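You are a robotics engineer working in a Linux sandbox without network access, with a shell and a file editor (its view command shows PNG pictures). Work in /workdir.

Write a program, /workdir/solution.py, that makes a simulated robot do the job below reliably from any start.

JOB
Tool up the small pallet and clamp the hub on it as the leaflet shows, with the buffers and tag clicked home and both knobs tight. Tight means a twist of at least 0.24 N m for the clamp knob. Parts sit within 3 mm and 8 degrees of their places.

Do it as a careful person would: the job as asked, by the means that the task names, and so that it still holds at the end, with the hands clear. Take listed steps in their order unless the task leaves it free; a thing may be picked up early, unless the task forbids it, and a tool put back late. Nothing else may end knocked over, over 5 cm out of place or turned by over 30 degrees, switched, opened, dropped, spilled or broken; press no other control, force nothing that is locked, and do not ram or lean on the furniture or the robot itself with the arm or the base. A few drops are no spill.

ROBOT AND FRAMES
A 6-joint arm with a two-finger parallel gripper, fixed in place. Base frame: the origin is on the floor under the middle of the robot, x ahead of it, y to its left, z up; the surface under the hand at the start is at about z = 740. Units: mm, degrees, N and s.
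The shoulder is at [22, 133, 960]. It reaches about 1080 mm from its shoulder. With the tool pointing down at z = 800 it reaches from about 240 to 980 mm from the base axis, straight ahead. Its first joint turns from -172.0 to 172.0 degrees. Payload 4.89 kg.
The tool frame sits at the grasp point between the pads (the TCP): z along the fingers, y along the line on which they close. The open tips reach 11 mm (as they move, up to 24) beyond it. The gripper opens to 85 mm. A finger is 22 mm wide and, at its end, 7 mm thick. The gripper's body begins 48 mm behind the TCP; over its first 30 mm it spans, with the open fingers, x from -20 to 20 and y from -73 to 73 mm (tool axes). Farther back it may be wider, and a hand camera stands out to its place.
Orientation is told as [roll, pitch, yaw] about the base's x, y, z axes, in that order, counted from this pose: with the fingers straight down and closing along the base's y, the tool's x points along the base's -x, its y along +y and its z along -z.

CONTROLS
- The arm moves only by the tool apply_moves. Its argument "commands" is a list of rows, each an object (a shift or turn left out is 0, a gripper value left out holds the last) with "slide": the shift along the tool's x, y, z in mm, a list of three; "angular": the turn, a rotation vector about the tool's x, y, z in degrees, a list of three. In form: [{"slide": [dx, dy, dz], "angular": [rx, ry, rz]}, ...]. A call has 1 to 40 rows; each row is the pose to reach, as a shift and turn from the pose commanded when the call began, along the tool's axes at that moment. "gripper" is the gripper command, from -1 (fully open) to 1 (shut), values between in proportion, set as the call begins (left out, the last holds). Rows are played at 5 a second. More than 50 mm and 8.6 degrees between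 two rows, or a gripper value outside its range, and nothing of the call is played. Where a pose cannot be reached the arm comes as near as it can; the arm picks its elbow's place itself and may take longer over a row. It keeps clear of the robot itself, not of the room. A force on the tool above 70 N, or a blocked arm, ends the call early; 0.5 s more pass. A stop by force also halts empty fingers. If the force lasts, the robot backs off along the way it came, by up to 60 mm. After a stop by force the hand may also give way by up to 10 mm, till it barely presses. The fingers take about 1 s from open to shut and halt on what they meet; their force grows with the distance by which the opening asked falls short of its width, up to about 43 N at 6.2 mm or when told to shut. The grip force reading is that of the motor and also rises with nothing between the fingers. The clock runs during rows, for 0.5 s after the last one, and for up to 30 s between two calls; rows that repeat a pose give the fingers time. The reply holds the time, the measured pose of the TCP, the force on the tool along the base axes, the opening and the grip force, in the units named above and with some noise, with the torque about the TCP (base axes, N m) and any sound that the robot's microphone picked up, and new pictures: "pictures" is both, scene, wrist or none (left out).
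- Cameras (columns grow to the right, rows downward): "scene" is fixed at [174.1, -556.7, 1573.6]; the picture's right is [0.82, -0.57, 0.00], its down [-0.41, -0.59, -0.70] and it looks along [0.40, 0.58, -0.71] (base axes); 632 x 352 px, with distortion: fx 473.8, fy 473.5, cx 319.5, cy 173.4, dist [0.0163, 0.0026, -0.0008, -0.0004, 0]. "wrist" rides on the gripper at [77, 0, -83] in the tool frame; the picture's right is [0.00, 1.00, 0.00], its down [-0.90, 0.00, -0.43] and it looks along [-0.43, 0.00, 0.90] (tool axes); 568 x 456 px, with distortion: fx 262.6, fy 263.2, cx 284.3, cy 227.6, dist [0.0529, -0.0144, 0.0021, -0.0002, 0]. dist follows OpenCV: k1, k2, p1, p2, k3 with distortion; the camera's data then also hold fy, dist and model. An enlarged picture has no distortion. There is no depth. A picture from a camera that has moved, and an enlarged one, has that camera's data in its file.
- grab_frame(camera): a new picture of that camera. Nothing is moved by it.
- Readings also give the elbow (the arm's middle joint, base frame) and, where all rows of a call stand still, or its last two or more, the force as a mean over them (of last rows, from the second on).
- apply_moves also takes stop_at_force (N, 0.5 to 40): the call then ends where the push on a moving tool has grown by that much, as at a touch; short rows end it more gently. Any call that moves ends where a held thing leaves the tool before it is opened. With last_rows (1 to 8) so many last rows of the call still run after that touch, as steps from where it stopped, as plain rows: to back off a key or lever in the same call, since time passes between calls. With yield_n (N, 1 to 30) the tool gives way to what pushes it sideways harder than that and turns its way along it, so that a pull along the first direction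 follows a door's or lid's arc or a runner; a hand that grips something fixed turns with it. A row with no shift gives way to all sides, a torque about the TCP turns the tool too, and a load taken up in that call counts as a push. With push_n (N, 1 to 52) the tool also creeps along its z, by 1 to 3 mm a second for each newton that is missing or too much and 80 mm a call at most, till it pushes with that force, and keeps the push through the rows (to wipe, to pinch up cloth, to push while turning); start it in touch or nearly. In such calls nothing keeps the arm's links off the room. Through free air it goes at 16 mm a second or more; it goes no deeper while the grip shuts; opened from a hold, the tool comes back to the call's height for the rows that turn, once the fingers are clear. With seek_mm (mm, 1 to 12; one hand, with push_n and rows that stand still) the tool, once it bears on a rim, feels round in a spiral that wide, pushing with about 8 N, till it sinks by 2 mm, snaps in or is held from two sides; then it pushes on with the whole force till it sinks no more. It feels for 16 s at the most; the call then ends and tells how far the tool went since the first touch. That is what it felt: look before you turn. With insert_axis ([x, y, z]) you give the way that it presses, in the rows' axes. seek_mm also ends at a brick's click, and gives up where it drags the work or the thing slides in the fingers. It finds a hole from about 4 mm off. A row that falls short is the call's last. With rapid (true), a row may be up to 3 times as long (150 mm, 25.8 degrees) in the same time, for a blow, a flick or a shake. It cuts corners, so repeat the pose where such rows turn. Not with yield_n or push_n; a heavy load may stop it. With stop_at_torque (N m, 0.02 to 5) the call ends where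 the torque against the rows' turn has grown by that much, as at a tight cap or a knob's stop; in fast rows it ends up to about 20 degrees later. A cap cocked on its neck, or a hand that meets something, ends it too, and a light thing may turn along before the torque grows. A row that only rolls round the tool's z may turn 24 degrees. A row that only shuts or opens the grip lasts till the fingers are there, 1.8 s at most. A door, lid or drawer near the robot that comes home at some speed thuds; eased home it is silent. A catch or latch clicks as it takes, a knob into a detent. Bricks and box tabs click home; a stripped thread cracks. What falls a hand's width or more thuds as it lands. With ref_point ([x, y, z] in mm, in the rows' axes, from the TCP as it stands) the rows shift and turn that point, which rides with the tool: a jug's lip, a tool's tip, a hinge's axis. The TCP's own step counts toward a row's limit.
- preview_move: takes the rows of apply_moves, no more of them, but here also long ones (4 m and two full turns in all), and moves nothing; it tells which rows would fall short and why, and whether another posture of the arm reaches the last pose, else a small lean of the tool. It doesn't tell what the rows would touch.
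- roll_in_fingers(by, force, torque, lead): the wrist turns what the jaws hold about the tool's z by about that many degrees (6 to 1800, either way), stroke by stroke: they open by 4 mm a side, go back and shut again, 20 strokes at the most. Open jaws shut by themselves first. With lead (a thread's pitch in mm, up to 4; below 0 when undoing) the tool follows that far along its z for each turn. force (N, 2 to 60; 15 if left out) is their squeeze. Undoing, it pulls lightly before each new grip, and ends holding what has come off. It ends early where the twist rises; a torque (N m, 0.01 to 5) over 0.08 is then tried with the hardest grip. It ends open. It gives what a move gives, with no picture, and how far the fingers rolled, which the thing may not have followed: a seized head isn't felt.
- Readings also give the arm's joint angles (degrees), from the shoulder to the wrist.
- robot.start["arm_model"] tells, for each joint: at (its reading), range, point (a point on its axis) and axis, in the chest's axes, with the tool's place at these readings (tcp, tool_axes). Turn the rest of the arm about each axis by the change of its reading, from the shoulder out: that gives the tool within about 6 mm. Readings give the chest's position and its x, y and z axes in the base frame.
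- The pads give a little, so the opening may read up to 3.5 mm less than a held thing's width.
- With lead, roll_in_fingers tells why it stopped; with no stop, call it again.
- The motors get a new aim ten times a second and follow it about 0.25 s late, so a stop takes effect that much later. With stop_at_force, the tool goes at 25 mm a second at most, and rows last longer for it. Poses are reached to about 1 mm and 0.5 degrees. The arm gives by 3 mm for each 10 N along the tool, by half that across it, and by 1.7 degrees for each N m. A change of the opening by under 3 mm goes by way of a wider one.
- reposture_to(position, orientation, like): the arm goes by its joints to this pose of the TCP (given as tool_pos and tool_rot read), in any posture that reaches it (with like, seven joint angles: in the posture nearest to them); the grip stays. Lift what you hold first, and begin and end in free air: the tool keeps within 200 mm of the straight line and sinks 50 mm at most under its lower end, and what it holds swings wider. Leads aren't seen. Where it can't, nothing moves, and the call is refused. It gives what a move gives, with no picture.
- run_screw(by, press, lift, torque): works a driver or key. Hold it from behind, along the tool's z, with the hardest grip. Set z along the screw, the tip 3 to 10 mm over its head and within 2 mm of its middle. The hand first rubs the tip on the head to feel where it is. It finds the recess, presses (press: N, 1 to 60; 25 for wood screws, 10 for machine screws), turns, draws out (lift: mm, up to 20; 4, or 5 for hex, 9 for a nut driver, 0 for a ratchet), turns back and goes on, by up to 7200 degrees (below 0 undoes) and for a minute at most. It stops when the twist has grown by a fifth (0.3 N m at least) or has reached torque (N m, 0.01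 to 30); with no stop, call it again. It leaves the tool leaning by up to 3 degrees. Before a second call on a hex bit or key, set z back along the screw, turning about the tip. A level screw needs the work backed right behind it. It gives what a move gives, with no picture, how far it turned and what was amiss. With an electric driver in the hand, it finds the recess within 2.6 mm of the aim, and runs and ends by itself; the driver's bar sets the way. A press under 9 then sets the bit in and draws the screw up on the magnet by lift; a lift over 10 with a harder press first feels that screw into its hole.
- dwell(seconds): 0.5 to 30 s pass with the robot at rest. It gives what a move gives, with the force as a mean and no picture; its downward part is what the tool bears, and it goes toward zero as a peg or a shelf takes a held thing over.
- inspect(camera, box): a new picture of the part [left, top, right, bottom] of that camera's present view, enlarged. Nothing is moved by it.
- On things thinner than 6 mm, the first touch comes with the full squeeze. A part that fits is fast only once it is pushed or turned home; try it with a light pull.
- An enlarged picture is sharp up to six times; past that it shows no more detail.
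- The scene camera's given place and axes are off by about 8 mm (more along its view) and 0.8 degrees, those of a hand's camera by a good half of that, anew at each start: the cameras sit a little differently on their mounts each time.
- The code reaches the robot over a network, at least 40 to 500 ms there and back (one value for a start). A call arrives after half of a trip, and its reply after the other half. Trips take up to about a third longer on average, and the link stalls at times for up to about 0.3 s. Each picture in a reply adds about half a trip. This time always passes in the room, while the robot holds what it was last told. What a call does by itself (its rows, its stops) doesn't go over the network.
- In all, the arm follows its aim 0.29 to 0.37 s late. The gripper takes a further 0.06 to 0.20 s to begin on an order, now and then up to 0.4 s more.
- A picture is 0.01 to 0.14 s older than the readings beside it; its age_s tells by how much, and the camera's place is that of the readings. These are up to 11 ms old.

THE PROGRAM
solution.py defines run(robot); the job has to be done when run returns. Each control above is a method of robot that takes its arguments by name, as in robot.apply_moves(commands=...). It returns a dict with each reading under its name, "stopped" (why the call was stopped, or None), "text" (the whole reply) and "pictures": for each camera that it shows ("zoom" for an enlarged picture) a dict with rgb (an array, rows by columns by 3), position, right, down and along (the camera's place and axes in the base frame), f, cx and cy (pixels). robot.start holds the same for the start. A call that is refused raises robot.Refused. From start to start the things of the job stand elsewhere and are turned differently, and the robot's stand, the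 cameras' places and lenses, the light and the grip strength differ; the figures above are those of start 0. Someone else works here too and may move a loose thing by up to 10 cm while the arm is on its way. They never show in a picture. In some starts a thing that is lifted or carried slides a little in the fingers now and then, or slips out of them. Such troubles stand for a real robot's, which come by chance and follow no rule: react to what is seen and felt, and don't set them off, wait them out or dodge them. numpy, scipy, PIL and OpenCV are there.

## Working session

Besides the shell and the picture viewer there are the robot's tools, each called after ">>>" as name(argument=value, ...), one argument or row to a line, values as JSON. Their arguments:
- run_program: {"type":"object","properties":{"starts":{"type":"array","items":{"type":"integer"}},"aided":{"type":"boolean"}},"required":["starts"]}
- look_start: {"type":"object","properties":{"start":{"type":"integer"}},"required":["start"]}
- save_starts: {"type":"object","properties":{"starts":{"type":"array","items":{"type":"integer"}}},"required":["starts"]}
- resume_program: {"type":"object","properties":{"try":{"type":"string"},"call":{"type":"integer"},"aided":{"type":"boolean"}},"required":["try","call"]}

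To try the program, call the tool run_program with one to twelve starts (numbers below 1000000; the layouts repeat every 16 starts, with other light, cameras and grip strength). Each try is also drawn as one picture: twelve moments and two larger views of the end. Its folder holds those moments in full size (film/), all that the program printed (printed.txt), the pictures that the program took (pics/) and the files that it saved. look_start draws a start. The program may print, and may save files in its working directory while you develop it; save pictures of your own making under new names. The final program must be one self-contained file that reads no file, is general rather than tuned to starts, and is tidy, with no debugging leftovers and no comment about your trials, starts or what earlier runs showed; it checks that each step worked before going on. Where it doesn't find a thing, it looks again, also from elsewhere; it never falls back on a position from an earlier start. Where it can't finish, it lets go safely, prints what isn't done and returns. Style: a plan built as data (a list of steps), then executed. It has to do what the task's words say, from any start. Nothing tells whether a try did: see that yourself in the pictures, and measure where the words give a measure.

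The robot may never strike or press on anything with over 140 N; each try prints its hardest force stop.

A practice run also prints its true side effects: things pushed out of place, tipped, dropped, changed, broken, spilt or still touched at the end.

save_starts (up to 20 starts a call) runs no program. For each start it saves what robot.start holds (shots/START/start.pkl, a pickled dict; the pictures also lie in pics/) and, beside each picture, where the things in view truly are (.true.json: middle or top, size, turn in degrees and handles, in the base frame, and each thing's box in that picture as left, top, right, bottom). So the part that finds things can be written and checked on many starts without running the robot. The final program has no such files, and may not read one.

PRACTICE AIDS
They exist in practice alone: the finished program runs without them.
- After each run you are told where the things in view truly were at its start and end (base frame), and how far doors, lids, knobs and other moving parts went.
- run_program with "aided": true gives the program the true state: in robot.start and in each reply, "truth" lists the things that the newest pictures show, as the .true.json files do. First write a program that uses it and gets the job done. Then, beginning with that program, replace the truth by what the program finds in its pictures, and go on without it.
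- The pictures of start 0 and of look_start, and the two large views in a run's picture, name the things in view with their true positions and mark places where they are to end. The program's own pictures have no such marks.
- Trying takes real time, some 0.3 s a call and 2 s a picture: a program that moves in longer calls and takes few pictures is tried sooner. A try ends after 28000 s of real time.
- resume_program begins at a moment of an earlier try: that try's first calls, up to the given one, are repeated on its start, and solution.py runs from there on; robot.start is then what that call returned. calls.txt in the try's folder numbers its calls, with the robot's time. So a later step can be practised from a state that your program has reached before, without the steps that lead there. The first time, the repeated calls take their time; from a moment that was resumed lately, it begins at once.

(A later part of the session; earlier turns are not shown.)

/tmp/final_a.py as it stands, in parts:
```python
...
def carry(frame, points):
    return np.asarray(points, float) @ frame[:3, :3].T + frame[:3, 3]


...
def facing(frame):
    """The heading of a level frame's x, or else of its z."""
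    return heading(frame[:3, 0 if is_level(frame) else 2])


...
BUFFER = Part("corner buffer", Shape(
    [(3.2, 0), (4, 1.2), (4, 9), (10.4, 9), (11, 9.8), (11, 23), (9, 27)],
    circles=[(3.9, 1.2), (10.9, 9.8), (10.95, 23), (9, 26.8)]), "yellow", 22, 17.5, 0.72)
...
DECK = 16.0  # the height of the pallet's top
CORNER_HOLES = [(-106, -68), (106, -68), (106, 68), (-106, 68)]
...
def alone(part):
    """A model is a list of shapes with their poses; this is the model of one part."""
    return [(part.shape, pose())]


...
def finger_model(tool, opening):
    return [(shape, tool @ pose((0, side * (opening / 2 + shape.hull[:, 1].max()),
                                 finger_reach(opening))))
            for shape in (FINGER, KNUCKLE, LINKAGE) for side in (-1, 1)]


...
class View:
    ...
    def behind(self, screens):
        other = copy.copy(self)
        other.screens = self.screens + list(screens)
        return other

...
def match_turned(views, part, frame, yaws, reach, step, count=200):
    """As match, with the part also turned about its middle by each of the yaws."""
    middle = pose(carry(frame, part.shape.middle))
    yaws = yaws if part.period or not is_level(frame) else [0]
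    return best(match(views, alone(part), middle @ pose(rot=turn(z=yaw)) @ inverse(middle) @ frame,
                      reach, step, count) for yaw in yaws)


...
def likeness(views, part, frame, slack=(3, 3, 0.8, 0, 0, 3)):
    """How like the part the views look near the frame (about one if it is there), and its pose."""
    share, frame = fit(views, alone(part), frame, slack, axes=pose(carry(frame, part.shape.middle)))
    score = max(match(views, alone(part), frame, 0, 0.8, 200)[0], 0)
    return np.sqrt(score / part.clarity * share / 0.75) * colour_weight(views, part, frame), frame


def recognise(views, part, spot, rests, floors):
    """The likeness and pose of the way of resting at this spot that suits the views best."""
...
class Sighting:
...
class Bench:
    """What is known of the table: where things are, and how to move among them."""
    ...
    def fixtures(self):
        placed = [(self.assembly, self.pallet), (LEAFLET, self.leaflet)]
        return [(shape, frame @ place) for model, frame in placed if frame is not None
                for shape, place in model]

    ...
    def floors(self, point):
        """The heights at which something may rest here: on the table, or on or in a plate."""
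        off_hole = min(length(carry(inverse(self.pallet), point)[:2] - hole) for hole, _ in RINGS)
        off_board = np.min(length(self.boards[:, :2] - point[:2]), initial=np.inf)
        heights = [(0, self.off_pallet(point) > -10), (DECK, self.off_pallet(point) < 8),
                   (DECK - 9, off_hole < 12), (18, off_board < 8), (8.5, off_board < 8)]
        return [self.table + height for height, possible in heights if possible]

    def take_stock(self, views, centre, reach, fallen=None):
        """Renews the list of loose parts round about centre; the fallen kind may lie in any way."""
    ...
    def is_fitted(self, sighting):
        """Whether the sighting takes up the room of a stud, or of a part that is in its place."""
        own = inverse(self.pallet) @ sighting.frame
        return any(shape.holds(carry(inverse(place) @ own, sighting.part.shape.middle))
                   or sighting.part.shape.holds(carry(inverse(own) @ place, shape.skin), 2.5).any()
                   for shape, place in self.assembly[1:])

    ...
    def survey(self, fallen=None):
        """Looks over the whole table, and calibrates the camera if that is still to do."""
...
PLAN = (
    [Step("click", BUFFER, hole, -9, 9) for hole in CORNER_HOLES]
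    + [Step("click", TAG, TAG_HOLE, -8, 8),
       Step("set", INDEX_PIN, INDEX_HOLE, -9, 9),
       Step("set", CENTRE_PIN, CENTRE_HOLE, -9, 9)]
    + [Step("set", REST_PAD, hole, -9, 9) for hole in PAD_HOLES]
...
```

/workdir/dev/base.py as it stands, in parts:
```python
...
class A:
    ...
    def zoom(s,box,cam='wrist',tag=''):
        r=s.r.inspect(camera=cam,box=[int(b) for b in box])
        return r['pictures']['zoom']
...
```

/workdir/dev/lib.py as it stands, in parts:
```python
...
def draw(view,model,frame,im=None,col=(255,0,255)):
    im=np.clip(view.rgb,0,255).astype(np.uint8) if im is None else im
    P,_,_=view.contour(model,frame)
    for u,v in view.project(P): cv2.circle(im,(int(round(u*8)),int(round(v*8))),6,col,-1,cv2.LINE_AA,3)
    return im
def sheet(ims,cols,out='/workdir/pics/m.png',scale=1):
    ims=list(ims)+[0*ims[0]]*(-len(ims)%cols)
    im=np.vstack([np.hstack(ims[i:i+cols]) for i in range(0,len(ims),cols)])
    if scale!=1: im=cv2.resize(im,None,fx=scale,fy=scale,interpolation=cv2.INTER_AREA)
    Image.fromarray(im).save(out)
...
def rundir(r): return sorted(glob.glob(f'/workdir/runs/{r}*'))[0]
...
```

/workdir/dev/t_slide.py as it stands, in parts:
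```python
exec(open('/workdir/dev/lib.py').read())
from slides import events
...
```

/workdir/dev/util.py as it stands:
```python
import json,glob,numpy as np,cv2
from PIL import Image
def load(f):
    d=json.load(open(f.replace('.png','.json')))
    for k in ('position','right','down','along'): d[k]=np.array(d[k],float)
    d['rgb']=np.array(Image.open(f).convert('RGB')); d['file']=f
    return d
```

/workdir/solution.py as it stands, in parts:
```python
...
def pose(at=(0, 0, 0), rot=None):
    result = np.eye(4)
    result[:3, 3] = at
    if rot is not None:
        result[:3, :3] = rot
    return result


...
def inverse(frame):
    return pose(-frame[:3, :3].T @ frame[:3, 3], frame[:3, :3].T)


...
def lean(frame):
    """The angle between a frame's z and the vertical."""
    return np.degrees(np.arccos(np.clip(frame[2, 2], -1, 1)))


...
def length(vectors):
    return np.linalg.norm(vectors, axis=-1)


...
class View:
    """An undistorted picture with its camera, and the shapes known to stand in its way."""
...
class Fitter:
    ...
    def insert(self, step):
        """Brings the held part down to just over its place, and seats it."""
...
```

View /workdir/pics/m.png

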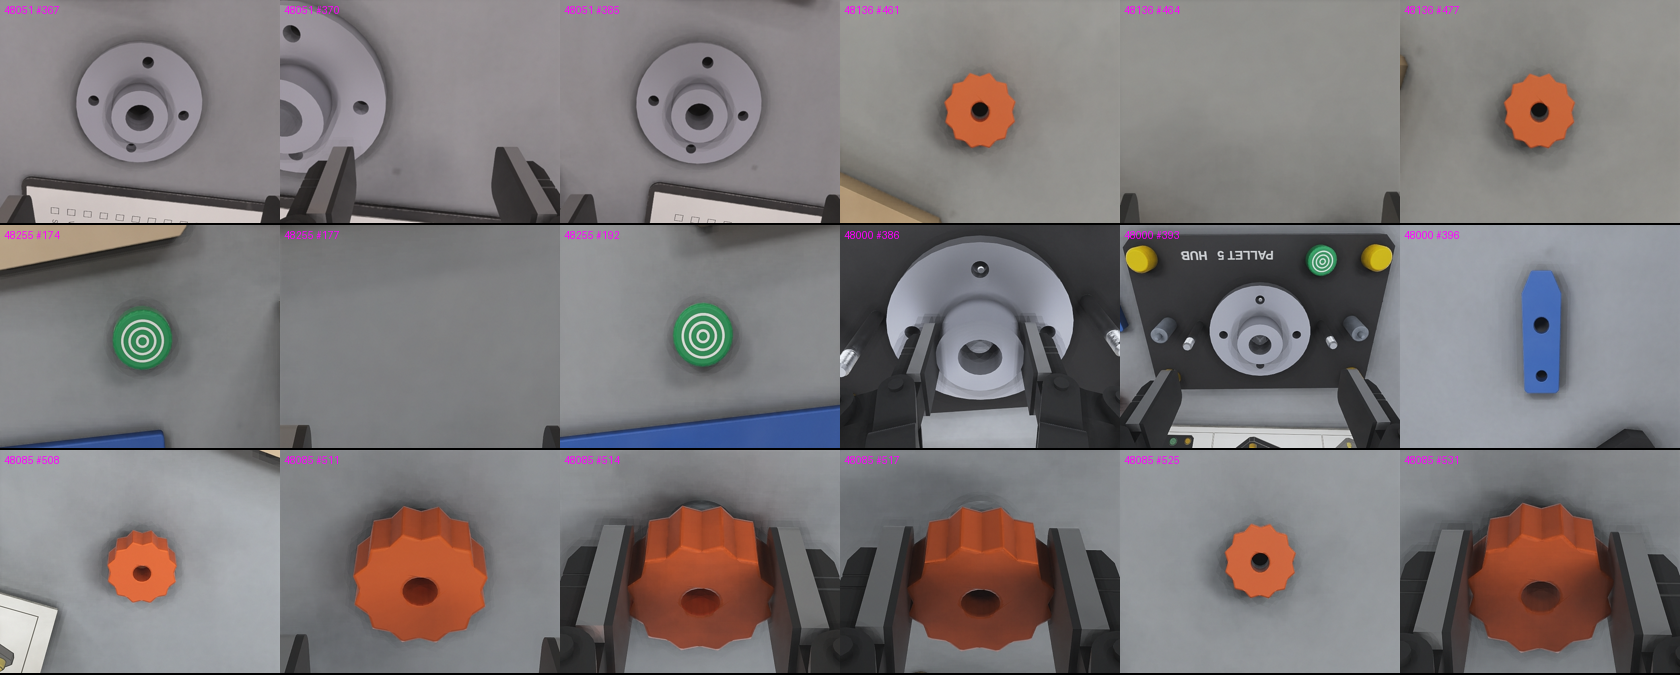

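View /workdir/pics/m1.png

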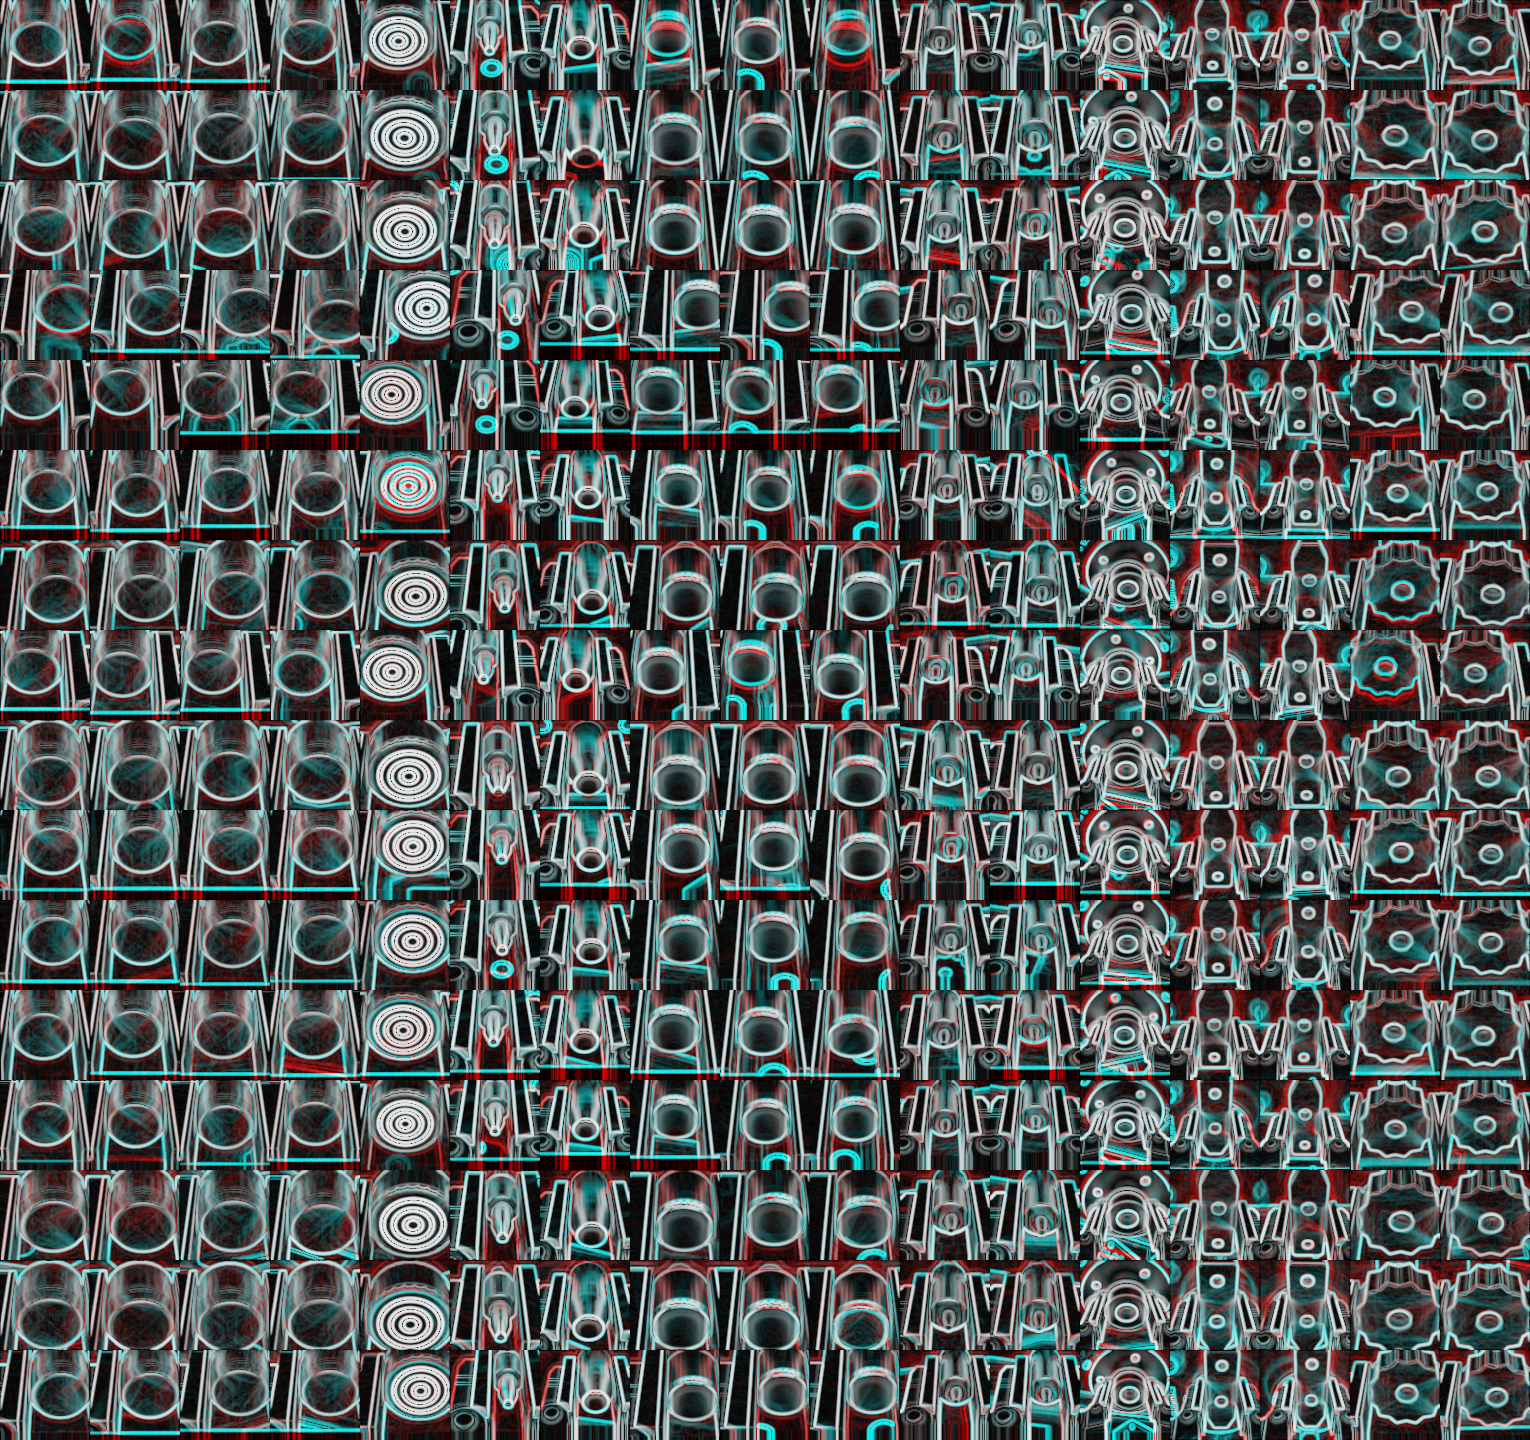

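>>> run_program(
  starts=[731203,254917,906638,118455,582761,377290,849132],
)

```text
start 731203: the program ran to its end; ended at 1752 s after 715 calls; force stops 0; side effects: none; picture: runs/031_start731203/film.png
truly, at the start (base frame, mm): small pallet middle [578.0, 498.0, 773.0], turned -45.0 degrees; rest pad middle [543.0, 717.0, 752.0], turned -59.0 degrees; rest pad middle [370.0, 572.0, 752.0], turned 113.0 degrees; rest pad middle [232.0, 648.0, 752.0], turned -62.0 degrees; centre pin middle [289.0, 857.0, 763.0], turned 150.0 degrees; index pin middle [306.0, 409.0, 758.0], turned -2.0 degrees; heel post middle [756.0, 414.0, 762.0], turned 107.0 degrees; strap clamp middle [427.0, 425.0, 746.0], turned 172.0 degrees; heel post middle [730.0, 174.0, 762.0], turned 138.0 degrees; strap clamp middle [985.0, 310.0, 746.0], turned -39.0 degrees; flanged hub middle [405.0, 851.0, 756.0], turned -44.0 degrees; corner buffer middle [686.0, 558.0, 753.0], turned -92.0 degrees; corner buffer middle [866.0, 152.0, 753.0], turned -50.0 degrees; corner buffer middle [537.0, 186.0, 753.0], turned 48.0 degrees; corner buffer middle [909.0, 413.0, 753.0], turned 51.0 degrees; data tag middle [583.0, 316.0, 750.0], turned 4.0 degrees
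truly, at the end (base frame, mm): small pallet middle [576.0, 497.0, 773.0], turned -45.0 degrees; centre pin middle [576.0, 497.0, 769.0], turned 114.0 degrees; index pin middle [551.0, 473.0, 764.0], turned 3.0 degrees; heel post middle [644.0, 429.0, 768.0], turned 52.0 degrees; strap clamp middle [526.0, 547.0, 789.0], turned 137.0 degrees; strap clamp middle [625.0, 447.0, 789.0], turned -44.0 degrees; flanged hub middle [576.0, 498.0, 787.0], turned -46.0 degrees; corner buffer middle [549.0, 620.0, 760.0], turned 168.0 degrees; corner buffer middle [603.0, 374.0, 760.0], turned -115.0 degrees; corner buffer middle [453.0, 524.0, 760.0], turned 173.0 degrees; corner buffer middle [699.0, 470.0, 760.0], turned 25.0 degrees; data tag middle [490.0, 490.0, 759.0], turned 19.0 degrees; clamp knob middle [531.0, 542.0, 808.0], turned 30.0 degrees; clamp knob middle [621.0, 452.0, 808.0], turned -23.0 degrees; buffer board middle [771.0, 290.0, 749.0], turned -45.0 degrees; post board middle [852.0, 357.0, 749.0], turned -45.0 degrees
Setback: the fingers did not close on the corner buffer.
Setback: the corner buffer was not where it had been seen.
Setback: the corner buffer was not where it had been seen.
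Setback: the corner buffer was not where it had been seen.
Setback: a move ended early (the pose was not reached).
Setback: no corner buffer was in sight.
Setback: the corner buffer was not where it had been seen.
Setback: no corner buffer was in sight.
The clamp knob at (-64, 0) took a twist of 0.43 N m.
The clamp knob at (64, 0) took a twist of 0.37 N m.
The pallet is tooled up, and the hub is clamped.

start 254917: the program ran to its end; ended at 1391 s after 540 calls; force stops 0; side effects: none; picture: runs/031_start254917/film.png
truly, at the start (base frame, mm): small pallet middle [710.0, 300.0, 773.0], turned -90.0 degrees; rest pad middle [479.0, 332.0, 752.0], turned 178.0 degrees; rest pad middle [554.0, 280.0, 752.0], turned -71.0 degrees; rest pad middle [651.0, 476.0, 752.0], turned -130.0 degrees; centre pin middle [803.0, 487.0, 763.0], turned 77.0 degrees; index pin middle [489.0, 297.0, 758.0], turned -21.0 degrees; heel post middle [506.0, 80.0, 762.0], turned -146.0 degrees; strap clamp middle [448.0, 532.0, 746.0], turned -72.0 degrees; heel post middle [930.0, 63.0, 762.0], turned -61.0 degrees; strap clamp middle [500.0, 167.0, 746.0], turned -41.0 degrees; flanged hub middle [835.0, 706.0, 756.0], turned -83.0 degrees; corner buffer middle [720.0, -161.0, 753.0], turned -152.0 degrees; corner buffer middle [559.0, 347.0, 753.0], turned 4.0 degrees; corner buffer middle [516.0, -31.0, 753.0], turned -177.0 degrees; corner buffer middle [833.0, 244.0, 753.0], turned -60.0 degrees; data tag middle [765.0, 131.0, 750.0], turned -142.0 degrees
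truly, at the end (base frame, mm): small pallet middle [709.0, 299.0, 773.0], turned -90.0 degrees; rest pad middle [691.0, 267.0, 758.0], turned 111.0 degrees; centre pin middle [709.0, 299.0, 769.0], turned 66.0 degrees; index pin middle [674.0, 298.0, 764.0], turned -81.0 degrees; heel post middle [708.0, 395.0, 768.0], turned -56.0 degrees; strap clamp middle [708.0, 369.0, 789.0], turned 91.0 degrees; heel post middle [709.0, 203.0, 768.0], turned -87.0 degrees; strap clamp middle [709.0, 228.0, 789.0], turned -91.0 degrees; flanged hub middle [709.0, 298.0, 787.0], turned 1.0 degrees; corner buffer middle [776.0, 405.0, 760.0], turned -102.0 degrees; corner buffer middle [777.0, 193.0, 760.0], turned -25.0 degrees; corner buffer middle [641.0, 193.0, 760.0], turned 104.0 degrees; corner buffer middle [640.0, 405.0, 760.0], turned 19.0 degrees; data tag middle [643.0, 355.0, 759.0], turned -122.0 degrees; clamp knob middle [709.0, 363.0, 808.0], turned -105.0 degrees; clamp knob middle [709.0, 235.0, 808.0], turned 4.0 degrees
The clamp knob at (-64, 0) took a twist of 0.43 N m.
The clamp knob at (64, 0) took a twist of 0.42 N m.
The pallet is tooled up, and the hub is clamped.

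start 906638: the program ran to its end; ended at 1256 s after 485 calls; force stops 0; side effects: none; picture: runs/031_start906638/film.png
truly, at the start (base frame, mm): small pallet middle [610.0, 137.0, 773.0], turned -124.0 degrees; rest pad middle [441.0, 267.0, 752.0], turned 81.0 degrees; rest pad middle [780.0, 389.0, 752.0], turned -159.0 degrees; rest pad middle [462.0, 352.0, 752.0], turned -39.0 degrees; centre pin middle [541.0, 435.0, 763.0], turned 112.0 degrees; index pin middle [495.0, 398.0, 758.0], turned 172.0 degrees; heel post middle [777.0, -51.0, 762.0], turned 71.0 degrees; strap clamp middle [598.0, 329.0, 746.0], turned -165.0 degrees; heel post middle [751.0, -305.0, 762.0], turned -39.0 degrees; strap clamp middle [491.0, -51.0, 746.0], turned 179.0 degrees; flanged hub middle [767.0, 551.0, 756.0], turned -93.0 degrees; corner buffer middle [813.0, -125.0, 753.0], turned -80.0 degrees; corner buffer middle [629.0, -295.0, 753.0], turned -74.0 degrees; corner buffer middle [783.0, 65.0, 753.0], turned -125.0 degrees; corner buffer middle [663.0, -56.0, 761.0], turned 90.0 degrees; data tag middle [730.0, -262.0, 750.0], turned -11.0 degrees
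truly, at the end (base frame, mm): small pallet middle [608.0, 137.0, 773.0], turned -124.0 degrees; rest pad middle [576.0, 121.0, 758.0], turned -53.0 degrees; centre pin middle [608.0, 136.0, 769.0], turned 78.0 degrees; index pin middle [579.0, 156.0, 764.0], turned 151.0 degrees; heel post middle [554.0, 57.0, 768.0], turned -32.0 degrees; strap clamp middle [646.0, 196.0, 789.0], turned 58.0 degrees; strap clamp middle [569.0, 78.0, 789.0], turned -123.0 degrees; flanged hub middle [608.0, 137.0, 787.0], turned -124.0 degrees; corner buffer middle [723.0, 188.0, 760.0], turned -33.0 degrees; corner buffer middle [493.0, 86.0, 760.0], turned -157.0 degrees; corner buffer middle [606.0, 11.0, 760.0], turned -169.0 degrees; corner buffer middle [610.0, 263.0, 760.0], turned 176.0 degrees; data tag middle [584.0, 220.0, 759.0], turned 145.0 degrees; clamp knob middle [643.0, 190.0, 808.0], turned 7.0 degrees; clamp knob middle [572.0, 83.0, 808.0], turned -128.0 degrees; buffer board middle [638.0, -106.0, 749.0], turned -90.0 degrees
The clamp knob at (-64, 0) took a twist of 0.43 N m.
The clamp knob at (64, 0) took a twist of 0.42 N m.
The pallet is tooled up, and the hub is clamped.

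start 118455: the program ran to its end; ended at 1287 s after 511 calls; force stops 0; side effects: none; picture: runs/031_start118455/film.png
truly, at the start (base frame, mm): small pallet middle [640.0, 304.0, 773.0], turned -12.0 degrees; rest pad middle [825.0, 452.0, 752.0], turned -147.0 degrees; rest pad middle [821.0, 509.0, 752.0], turned 6.0 degrees; rest pad middle [779.0, 737.0, 752.0], turned 114.0 degrees; centre pin middle [517.0, 454.0, 763.0], turned -4.0 degrees; index pin middle [617.0, 632.0, 758.0], turned -86.0 degrees; heel post middle [537.0, -106.0, 762.0], turned -41.0 degrees; strap clamp middle [592.0, 484.0, 746.0], turned -15.0 degrees; heel post middle [722.0, 159.0, 762.0], turned 30.0 degrees; strap clamp middle [593.0, 105.0, 746.0], turned 152.0 degrees; flanged hub middle [830.0, 610.0, 756.0], turned -90.0 degrees; corner buffer middle [791.0, 146.0, 753.0], turned -98.0 degrees; corner buffer middle [868.0, -33.0, 753.0], turned 134.0 degrees; corner buffer middle [826.0, 205.0, 753.0], turned -78.0 degrees; corner buffer middle [578.0, -84.0, 753.0], turned -177.0 degrees; data tag middle [792.0, -142.0, 750.0], turned 118.0 degrees
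truly, at the end (base frame, mm): small pallet middle [638.0, 303.0, 773.0], turned -12.0 degrees; rest pad middle [645.0, 338.0, 758.0], turned 13.0 degrees; centre pin middle [638.0, 303.0, 769.0], turned 14.0 degrees; index pin middle [631.0, 269.0, 764.0], turned -89.0 degrees; heel post middle [544.0, 323.0, 768.0], turned 147.0 degrees; strap clamp middle [707.0, 289.0, 789.0], turned -12.0 degrees; heel post middle [732.0, 283.0, 768.0], turned 28.0 degrees; strap clamp middle [569.0, 318.0, 789.0], turned 168.0 degrees; flanged hub middle [637.0, 304.0, 787.0], turned 78.0 degrees; corner buffer middle [548.0, 391.0, 760.0], turned -10.0 degrees; corner buffer middle [727.0, 214.0, 760.0], turned 112.0 degrees; corner buffer middle [756.0, 347.0, 760.0], turned -79.0 degrees; corner buffer middle [520.0, 258.0, 760.0], turned 21.0 degrees; data tag middle [569.0, 250.0, 759.0], turned 17.0 degrees; clamp knob middle [701.0, 290.0, 808.0], turned 138.0 degrees; clamp knob middle [575.0, 316.0, 808.0], turned 147.0 degrees
The clamp knob at (-64, 0) took a twist of 0.43 N m.
The clamp knob at (64, 0) took a twist of 0.43 N m.
The pallet is tooled up, and the hub is clamped.

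start 582761: the program ran to its end; ended at 1502 s after 524 calls; force stops 0; side effects: none; picture: runs/031_start582761/film.png
truly, at the start (base frame, mm): small pallet middle [670.0, 355.0, 773.0], turned -2.0 degrees; rest pad middle [616.0, 712.0, 752.0], turned 51.0 degrees; rest pad middle [617.0, 519.0, 752.0], turned 22.0 degrees; rest pad middle [839.0, 496.0, 752.0], turned -159.0 degrees; centre pin middle [817.0, 715.0, 763.0], turned -64.0 degrees; index pin middle [758.0, 482.0, 758.0], turned 161.0 degrees; heel post middle [802.0, 151.0, 762.0], turned -56.0 degrees; strap clamp middle [808.0, 638.0, 746.0], turned 168.0 degrees; heel post middle [700.0, 214.0, 762.0], turned 9.0 degrees; strap clamp middle [623.0, 205.0, 746.0], turned -13.0 degrees; flanged hub middle [646.0, 807.0, 756.0], turned -106.0 degrees; corner buffer middle [507.0, 123.0, 753.0], turned -57.0 degrees; corner buffer middle [787.0, -30.0, 753.0], turned -105.0 degrees; corner buffer middle [488.0, 258.0, 753.0], turned 175.0 degrees; corner buffer middle [657.0, -47.0, 753.0], turned 96.0 degrees; data tag middle [742.0, 218.0, 750.0], turned -142.0 degrees
truly, at the end (base frame, mm): small pallet middle [668.0, 355.0, 773.0], turned -2.0 degrees; rest pad middle [637.0, 338.0, 758.0], turned 58.0 degrees; rest pad middle [670.0, 391.0, 758.0], turned 39.0 degrees; centre pin middle [669.0, 355.0, 769.0], turned 113.0 degrees; index pin middle [668.0, 320.0, 764.0], turned 128.0 degrees; heel post middle [572.0, 359.0, 768.0], turned 113.0 degrees; strap clamp middle [740.0, 353.0, 789.0], turned -2.0 degrees; heel post middle [765.0, 351.0, 768.0], turned 7.0 degrees; strap clamp middle [597.0, 358.0, 789.0], turned 179.0 degrees; flanged hub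 middle [669.0, 355.0, 787.0], turned -3.0 degrees; corner buffer middle [772.0, 283.0, 760.0], turned -68.0 degrees; corner buffer middle [565.0, 427.0, 760.0], turned 93.0 degrees; corner buffer middle [777.0, 419.0, 760.0], turned 173.0 degrees; corner buffer middle [560.0, 291.0, 760.0], turned 44.0 degrees; data tag middle [610.0, 291.0, 759.0], turned 96.0 degrees; clamp knob middle [732.0, 353.0, 808.0], turned -118.0 degrees
The clamp knob at (-64, 0) took a twist of 0.42 N m.
The clamp knob at (64, 0) took a twist of 0.41 N m.
The pallet is tooled up, and the hub is clamped.

start 377290: the program ran to its end; ended at 1226 s after 478 calls; force stops 0; side effects: none; picture: runs/031_start377290/film.png
truly, at the start (base frame, mm): small pallet middle [660.0, 200.0, 773.0], turned -90.0 degrees; rest pad middle [780.0, 354.0, 752.0], turned -83.0 degrees; rest pad middle [498.0, 659.0, 752.0], turned 106.0 degrees; rest pad middle [573.0, 449.0, 752.0], turned 144.0 degrees; centre pin middle [594.0, 364.0, 763.0], turned -15.0 degrees; index pin middle [573.0, 562.0, 758.0], turned 110.0 degrees; heel post middle [658.0, -211.0, 762.0], turned -60.0 degrees; strap clamp middle [486.0, 301.0, 746.0], turned -104.0 degrees; heel post middle [742.0, -210.0, 762.0], turned -156.0 degrees; strap clamp middle [637.0, 26.0, 746.0], turned -9.0 degrees; flanged hub middle [786.0, 506.0, 756.0], turned -86.0 degrees; corner buffer middle [788.0, -186.0, 753.0], turned -93.0 degrees; corner buffer middle [758.0, 20.0, 753.0], turned 108.0 degrees; corner buffer middle [562.0, -78.0, 753.0], turned -147.0 degrees; corner buffer middle [521.0, 107.0, 753.0], turned -117.0 degrees; data tag middle [468.0, 30.0, 750.0], turned -133.0 degrees
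truly, at the end (base frame, mm): small pallet middle [659.0, 199.0, 773.0], turned -90.0 degrees; rest pad middle [640.0, 168.0, 758.0], turned 76.0 degrees; centre pin middle [659.0, 199.0, 769.0], turned -24.0 degrees; index pin middle [624.0, 199.0, 764.0], turned 110.0 degrees; heel post middle [658.0, 295.0, 768.0], turned 48.0 degrees; strap clamp middle [658.0, 128.0, 789.0], turned -89.0 degrees; heel post middle [659.0, 103.0, 768.0], turned 156.0 degrees; strap clamp middle [658.0, 270.0, 789.0], turned 91.0 degrees; flanged hub middle [659.0, 199.0, 787.0], turned -90.0 degrees; corner buffer middle [590.0, 305.0, 760.0], turned 28.0 degrees; corner buffer middle [727.0, 94.0, 760.0], turned 109.0 degrees; corner buffer middle [726.0, 306.0, 760.0], turned -116.0 degrees; corner buffer middle [591.0, 93.0, 760.0], turned 143.0 degrees; data tag middle [592.0, 255.0, 759.0], turned -103.0 degrees; clamp knob middle [658.0, 263.0, 808.0], turned -67.0 degrees; clamp knob middle [659.0, 135.0, 808.0], turned -153.0 degrees
The clamp knob at (-64, 0) took a twist of 0.41 N m.
The clamp knob at (64, 0) took a twist of 0.42 N m.
The pallet is tooled up, and the hub is clamped.

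start 849132: the program ran to its end; ended at 1330 s after 546 calls; force stops 0; side effects: none; picture: runs/031_start849132/film.png
truly, at the start (base frame, mm): small pallet middle [710.0, 200.0, 773.0], turned -90.0 degrees; rest pad middle [490.0, 461.0, 752.0], turned 176.0 degrees; rest pad middle [836.0, 285.0, 752.0], turned 33.0 degrees; rest pad middle [802.0, 630.0, 752.0], turned -120.0 degrees; centre pin middle [556.0, 545.0, 763.0], turned -171.0 degrees; index pin middle [585.0, 298.0, 758.0], turned 58.0 degrees; heel post middle [553.0, 50.0, 762.0], turned -178.0 degrees; strap clamp middle [589.0, 421.0, 746.0], turned -104.0 degrees; heel post middle [574.0, -8.0, 762.0], turned -40.0 degrees; strap clamp middle [517.0, 185.0, 746.0], turned 92.0 degrees; flanged hub middle [827.0, 516.0, 756.0], turned -92.0 degrees; corner buffer middle [582.0, 164.0, 753.0], turned 59.0 degrees; corner buffer middle [843.0, -216.0, 753.0], turned -29.0 degrees; corner buffer middle [578.0, -203.0, 753.0], turned 171.0 degrees; corner buffer middle [752.0, -212.0, 753.0], turned -35.0 degrees; data tag middle [885.0, -48.0, 750.0], turned -5.0 degrees
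truly, at the end (base frame, mm): small pallet middle [711.0, 200.0, 773.0], turned -90.0 degrees; rest pad middle [692.0, 169.0, 758.0], turned 127.0 degrees; centre pin middle [711.0, 200.0, 769.0], turned 83.0 degrees; index pin middle [676.0, 200.0, 764.0], turned 48.0 degrees; heel post middle [710.0, 295.0, 768.0], turned -87.0 degrees; strap clamp middle [711.0, 129.0, 789.0], turned -91.0 degrees; heel post middle [711.0, 104.0, 768.0], turned -95.0 degrees; strap clamp middle [711.0, 270.0, 789.0], turned 92.0 degrees; flanged hub middle [711.0, 200.0, 787.0], turned -91.0 degrees; corner buffer middle [642.0, 305.0, 760.0], turned 167.0 degrees; corner buffer middle [778.0, 306.0, 760.0], turned 11.0 degrees; corner buffer middle [643.0, 93.0, 760.0], turned 101.0 degrees; corner buffer middle [779.0, 94.0, 760.0], turned -35.0 degrees; data tag middle [644.0, 255.0, 759.0], turned 16.0 degrees; clamp knob middle [711.0, 136.0, 808.0], turned 121.0 degrees; clamp knob middle [710.0, 264.0, 808.0], turned -131.0 degrees
Setback: a move ended early (stopped in row 1: the held thing left the tool; the commanded pose is now the measured one).
Setback: the heel post did not get down to its place.
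The clamp knob at (-64, 0) took a twist of 0.41 N m.
The clamp knob at (64, 0) took a twist of 0.35 N m.
The pallet is tooled up, and the hub is clamped.
```

```bash
cd /workdir && cat > /tmp/list.py <<'E'
import glob, json, numpy as np, sys, os
from PIL import Image, ImageDraw
sys.path.insert(0,'.')
from solution import *
cam=pose((77,0,-83),Rotation.from_matrix(np.c_[[0,1,0],[-0.903,0,-0.429],[-0.429,0,0.903]]).as_matrix())
r=sys.argv[1]; a,b=map(int,sys.argv[2:4]); last=None; out=[]
for f in sorted(glob.glob(f'runs/{r}/pics/*zoom.png')):
    n=int(os.path.basename(f)[:3])
    if not a<=n<=b: continue
    j=json.load(open(f[:-4]+'.json')); j['rgb']=np.zeros((456,568,3),np.uint8)
    t=View(j,np.zeros(7),np.ones(3)).given@inverse(cam)
    if last is not None and length((t-last)[:3,3])<1: out[-1]+='+'; continue
    last=t
    out.append(f"{n}:{t[0,3]:.0f},{t[1,3]:.0f},{t[2,3]:.0f}/t{180-lean(t):.0f}")
print('  '.join(out))
E
cat > /tmp/sheet.py <<'E'
import sys
from PIL import Image, ImageDraw
r=sys.argv[1]; cols=int(sys.argv[2]); W=int(sys.argv[3]); H=W*4//5; ns=list(map(int,sys.argv[4:]))
m=Image.new('RGB',(W*cols,H*((len(ns)+cols-1)//cols)))
for i,n in enumerate(ns):
    im=Image.open(f'runs/{r}/pics/{n:03d}_zoom.png'); im.thumbnail((W,H)); ImageDraw.Draw(im).text((4,4),f'#{n}',fill=(255,0,255)); m.paste(im,(i%cols*W,i//cols*H))
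m.save('pics/m.png')
E
python3 /tmp/list.py 031_start731203 60 440
```

```text
62:564,491,919/t0  68:592,195,864/t0  71:534,184,827/t0  75:535,186,777/t0  79:405,571,881/t0  81:455,522,823/t0+  90:470,507,866/t0  94:734,583,863/t0  98:682,556,827/t0  106:713,607,864/t0  109:578,568,1030/t0+  113:684,449,1031/t0+  116:638,548,1031/t0+  122:921,149,865/t0  126:862,150,829/t0  129:862,152,777/t0  133:631,312,881/t0  135:601,377,822/t0+  146:593,393,865/t0  150:890,400,890/t8  153:897,406,823/t8  156:905,409,776/t8  160:749,475,888/t9  162:695,469,822/t9+  171:662,466,862/t8  174:782,536,862/t0  177:757,483,814/t27  181:635,519,1030/t0+  184:730,391,1030/t0+  187:693,494,1030/t0+  192:783,536,862/t0  195:758,480,813/t27  199:635,521,1030/t0+  202:729,392,1030/t0+  206:694,493,1030/t0+  212:427,82,1055/t0+  215:332,261,1054/t0+  220:469,-49,1058/t0+  224:355,285,1056/t0+  227:29,411,1057/t0+  230:-65,599,1053/t0+  233:335,545,1053/t0+  236:616,255,1055/t0+  240:655,-145,1054/t0+  243:831,-222,1055/t11+  246:854,110,1054/t11+  249:741,423,1055/t11+  252:508,666,1054/t11+  255:200,790,1054/t11+  259:-133,778,1054/t11+  265:996,137,812/t42  269:944,239,1001/t15+  272:971,79,1002/t15+  276:999,166,1015/t30+  281:497,13,1055/t0+  284:375,303,1054/t0+  287:90,435,1054/t0+  290:37,637,1053/t0+  293:378,551,1055/t0+  296:624,299,1053/t0+  300:695,-46,1054/t0+  303:881,-89,1054/t11+  306:861,199,1052/t11+  309:747,461,1053/t11+  312:548,669,1054/t11+  315:289,794,1054/t11+  318:3,825,1053/t11+  324:699,459,862/t0  327:744,498,817/t0  334:628,211,792/t0  342:671,326,820/t62  345:648,269,789/t62  348:634,230,766/t62  351:596,211,797/t28  359:668,224,862/t0  362:608,212,826/t0  365:609,210,778/t0  368:589,674,883/t0  370:550,617,822/t0+  379:537,601,865/t0  382:635,334,862/t0  385:579,313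,826/t0  388:580,314,775/t0  391:544,526,880/t0  393:487,490,820/t0+  402:473,476,864/t0  405:347,446,867/t0  408:301,406,828/t0  411:303,406,775/t0  414:601,523,879/t1  416:550,471,822/t1+  424:538,456,870/t1  428:285,852,902/t0  431:286,854,834/t0  434:286,853,786/t0  437:629,533,880/t1  439:574,494,832/t1+
```

```bash
cd /workdir && python3 /tmp/sheet.py 031_start731203 5 320 94 98 106 174 177 192 195 265 324 327 334 116 117 187 188
```

```text
(no output)
```

View /workdir/pics/m.png

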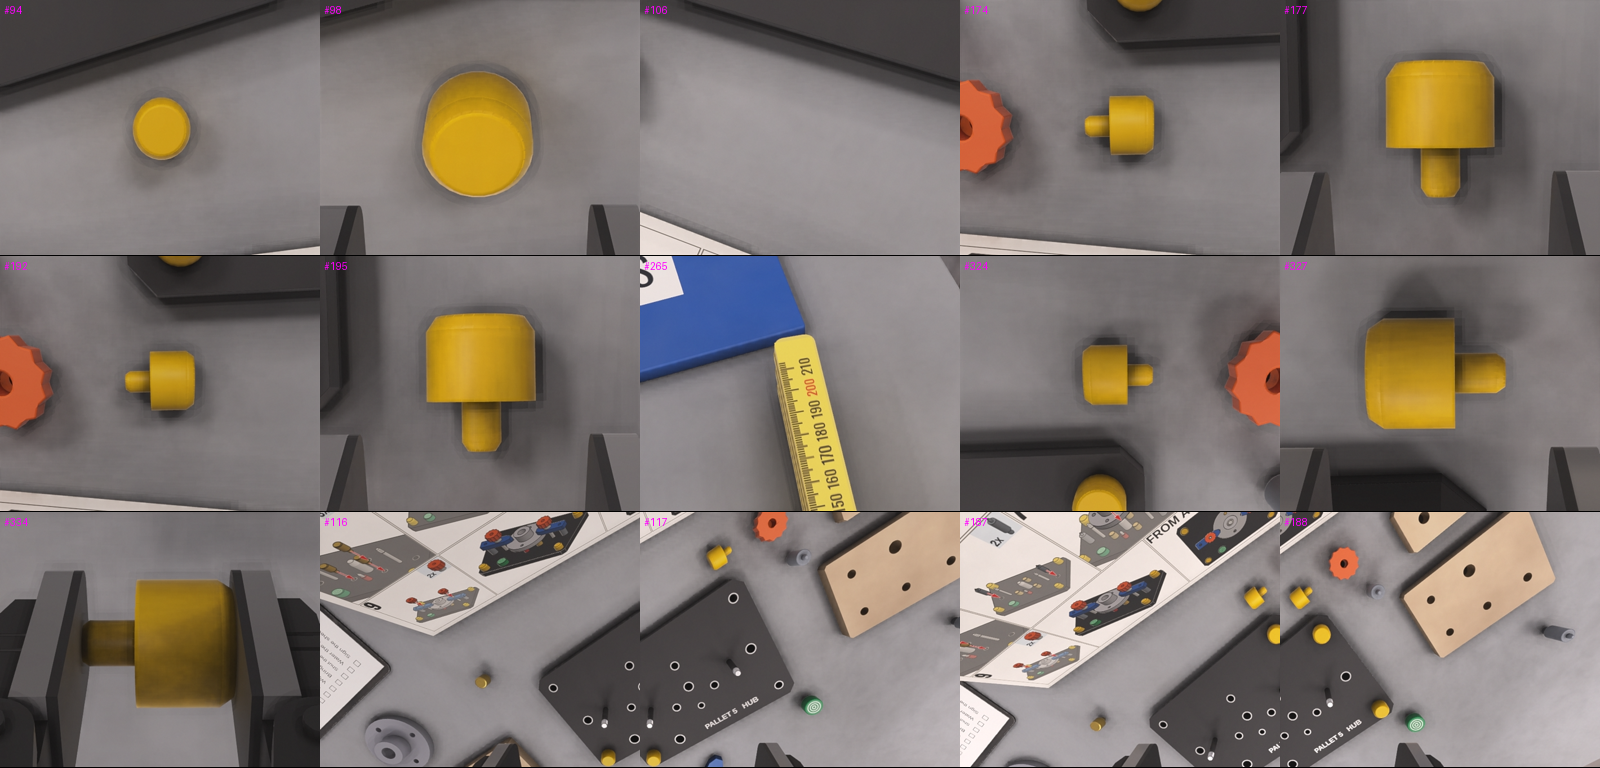

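```bash
cd /workdir && cat dev/lib.py | head -60
```

```text
import sys,glob,json,time,pickle; sys.path.insert(0,'/workdir/dev')
from util import *
np.set_printoptions(suppress=True,linewidth=170,precision=2)
for f in sorted(glob.glob('/workdir/src/[0-8]*.py')): exec(compile(open(f).read(),f,'exec'))
ALL=[BUFFER,TAG,CENTRE_PIN,INDEX_PIN,REST_PAD,HEEL_POST,HUB,STRAP,KNOB]
def truth(i):
    T={}
    for c in ('scene','wrist'):
        for t in json.load(open(f'/workdir/shots/{i%16}/pics/000_{c}.true.json'))['things']: T[(t['name'],tuple(t['centre']))]=t
    return list(T.values())
def draw(view,model,frame,im=None,col=(255,0,255)):
    im=np.clip(view.rgb,0,255).astype(np.uint8) if im is None else im
    P,_,_=view.contour(model,frame)
    for u,v in view.project(P): cv2.circle(im,(int(round(u*8)),int(round(v*8))),6,col,-1,cv2.LINE_AA,3)
    return im
def sheet(ims,cols,out='/workdir/pics/m.png',scale=1):
    ims=list(ims)+[0*ims[0]]*(-len(ims)%cols)
    im=np.vstack([np.hstack(ims[i:i+cols]) for i in range(0,len(ims),cols)])
    if scale!=1: im=cv2.resize(im,None,fx=scale,fy=scale,interpolation=cv2.INTER_AREA)
    Image.fromarray(im).save(out)
exec(open('/workdir/src/90_plan.py').read())
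import re,io,zlib
def rundir(r): return sorted(glob.glob(f'/workdir/runs/{r}*'))[0]
def state(r,call=None):
    N={'robot':None}
    for k,v in list(globals().items()):
        if isinstance(v,Part): N[k]=v; N[k+'.shape']=v.shape
        elif isinstance(v,Shape): N[k]=v
    for i,st in enumerate(PLAN): N[f'PLAN{i}']=st
    class U(pickle.Unpickler):
        def persistent_load(s,k): return globals()[k[4:]] if k[:4]=='cls:' else np.zeros((*map(int,k[4:].split(',')),3),np.uint8) if k[:4]=='img:' else N[k]
    cs=sorted(int(re.findall(r'state_(\d+)',f)[0]) for f in glob.glob(rundir(r)+'/state_*'))
    c=max([x for x in cs if x<=call] or cs[:1]) if call else cs[0]
    return U(io.BytesIO(zlib.decompress(open(rundir(r)+f'/state_{c}.bin','rb').read()))).load()[0]
def views_of(r,lo,hi=None,bench=None):
    d=rundir(r); b=bench or state(r,lo).bench; txt=open(d+'/printed.txt').read(); V=[]; op=85
    fs=sorted(glob.glob(d+'/pics/*zoom.png'),key=lambda f:int(f.split('/')[-1].split('_')[0]))
    for l in txt.split('\n'):
        m=re.search(r'#\d+ t.* o ([\d.]+)',l)
        if m: op=float(m[1])
        m=re.search(r'#(\d+) pic(\d+)',l)
        if m and lo<=int(m[1])<=(hi or lo):
            v=View(load(fs[int(m[2])-1]),b.mount,b.tint); v.tool=v.given@inverse(b.camera_in_tool); v.screens=finger_model(v.tool,op); V.append(v)
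    return V
```

```bash
cd /workdir && cat > dev/replay.py <<'E'
# rebuilds a Bench from the pictures of a run without hooks
exec(open('/workdir/dev/lib.py').read())
import os
class FakeRobot:
    def __init__(s,start): s.start=start
def replay(r):
    d=rundir(r); n=int(d.split('start')[-1])
    start=pickle.load(open(f'/workdir/shots/{n%16}/start.pkl','rb'))
    b=Bench(FakeRobot(start),[s.part for s in PLAN if s.action!='tighten'])
    fs={int(os.path.basename(f).split('_')[0]):f for f in glob.glob(d+'/pics/*zoom.png')}
    def view(k,op=85):
        v=View(load(fs[k]),b.mount,b.tint); v.tool=v.given@inverse(b.camera_in_tool); v.screens=finger_model(v.tool,op); return v
    ks=sorted(fs); m=0
    while ks[m+1]==ks[m]+1: m+=2
    b.scan=lambda:[view(k) for k in ks[:m]]
    it=iter(ks[m:m+6]); b.visit=lambda c:True; b.look=lambda *a:view(next(it))
    b.survey()
    del b.scan,b.visit,b.look
    return b,view
E
cat > /tmp/t.py <<'E'
exec(open('/workdir/dev/replay.py').read())
b,view=replay('031_start731203')
print(b.mount,b.pallet[:3,3])
for h in CORNER_HOLES[:3]: b.assembly.append((BUFFER.shape,pose((*h,DECK-9)))); b.wanted.remove(BUFFER)
b.loose=[s for s in b.loose if s.part is not BUFFER]
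print([ (round(lean(r),1)) for r in BUFFER.rests])
b.take_stock([view(k) for k in (181,182,184,185,187,188)],np.array([750,490,740.]),240,BUFFER)
s=[s for s in b.loose if s.part is BUFFER][0]; print(s.score,s.middle,lean(s.frame),b.floors(s.middle))
for a,c in ((174,177),(192,195),(324,327)):
    A,C=view(a).behind(b.fixtures()[1:]),view(c,34).behind(b.fixtures()[1:])
    fr=match_turned([A],BUFFER,s.frame,(-8,-4,0,4,8),9,0.75)[1]
    print(a,likeness([A],BUFFER,fr)[0])
    mid=carry(fr,BUFFER.shape.middle)
    sc,f2=recognise([A,C],BUFFER,mid,BUFFER.rests,b.floors(mid))
    print(sc,carry(f2,BUFFER.shape.middle),lean(f2),facing(f2),b.is_fitted(Sighting(BUFFER,f2,1)), 'from prior',likeness([A,C],BUFFER,fr)[0],facing(fr))
    if a==174: sheet([draw(A,alone(BUFFER),f2),draw(C,alone(BUFFER),f2)],2)
E
python3 /tmp/t.py
```

```text
[ 2.53  9.32 -7.98 -0.02 -0.39  0.27 -0.33] [576.93 497.47 740.81]
[np.float64(0.0), np.float64(180.0), np.float64(90.0), np.float64(51.3)]
0.7761495500181568 [741.64 498.18 751.49] 90.00000001245787 [np.float64(740.8051879331839)]
174 0.7269926326568125
0.6810074354171604 [741.46 498.83 751.84] 90.0000000031449 133.48283384415353 False from prior 0.6785427522945185 132.7530975489146
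192 0.7328771368775245
0.6012938727957016 [741.39 498.77 751.13] 90.00000000094987 133.56015159727332 False from prior 0.6036494787902764 132.7530975489146
324 0.7910081155292938
0.8255912846092405 [741.32 497.85 751.64] 90.00000000290085 133.37224295076567 False from prior 0.82888219825168 132.7530975489146
```

View /workdir/pics/m.png

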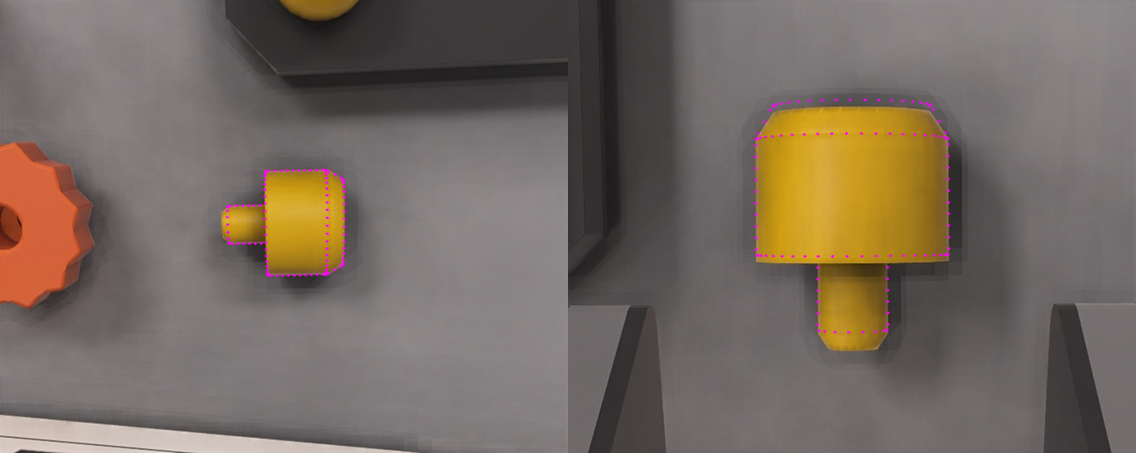

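```bash
cd /workdir && grep -h -B0 "match pick likeness" runs/02[0-6]*/printed.txt | awk '{s=$4; l=$(NF-1); sub("lean","",l); if (l+0>5) print s,l}' | sort -n | awk '{printf "%s@%s ",$1,$2}'; echo; echo upright; grep -h "match pick likeness" runs/02[0-6]*/printed.txt | awk '{s=$4; l=$(NF-1); sub("lean","",l); if (l+0<=5) print s}' | sort -n | head -40 | tr '\n' ' '
```

```text
0.78@90.0 0.84@90.0 0.84@90.0 0.85@90.0 0.86@90.0 0.87@90.0 0.87@90.0 0.87@90.0 0.88@90.0 0.88@90.0 0.88@90.0 0.88@90.0 0.89@90.0 0.92@90.0 0.92@90.0 0.92@90.0 0.93@90.0 0.94@90.0 0.94@90.0 0.95@58.6 0.95@90.0 0.96@90.0 0.97@90.0 0.97@90.0 0.97@90.0 0.98@90.0 0.98@90.0 0.98@90.0 1.0@180.0 1.0@51.3 1.0@51.3 1.0@90.0 1.01@90.0 1.04@180.0 1.05@90.0 1.17@90.0 
upright
0.47 0.48 0.51 0.58 0.6 0.7 0.8 0.9 0.9 0.91 0.92 0.93 0.93 0.93 0.94 0.94 0.95 0.95 0.95 0.96 0.96 0.96 0.96 0.97 0.97 0.97 0.97 0.97 0.98 0.98 0.98 0.98 0.98 0.98 0.98 0.98 0.98 0.98 0.98 0.98 
```

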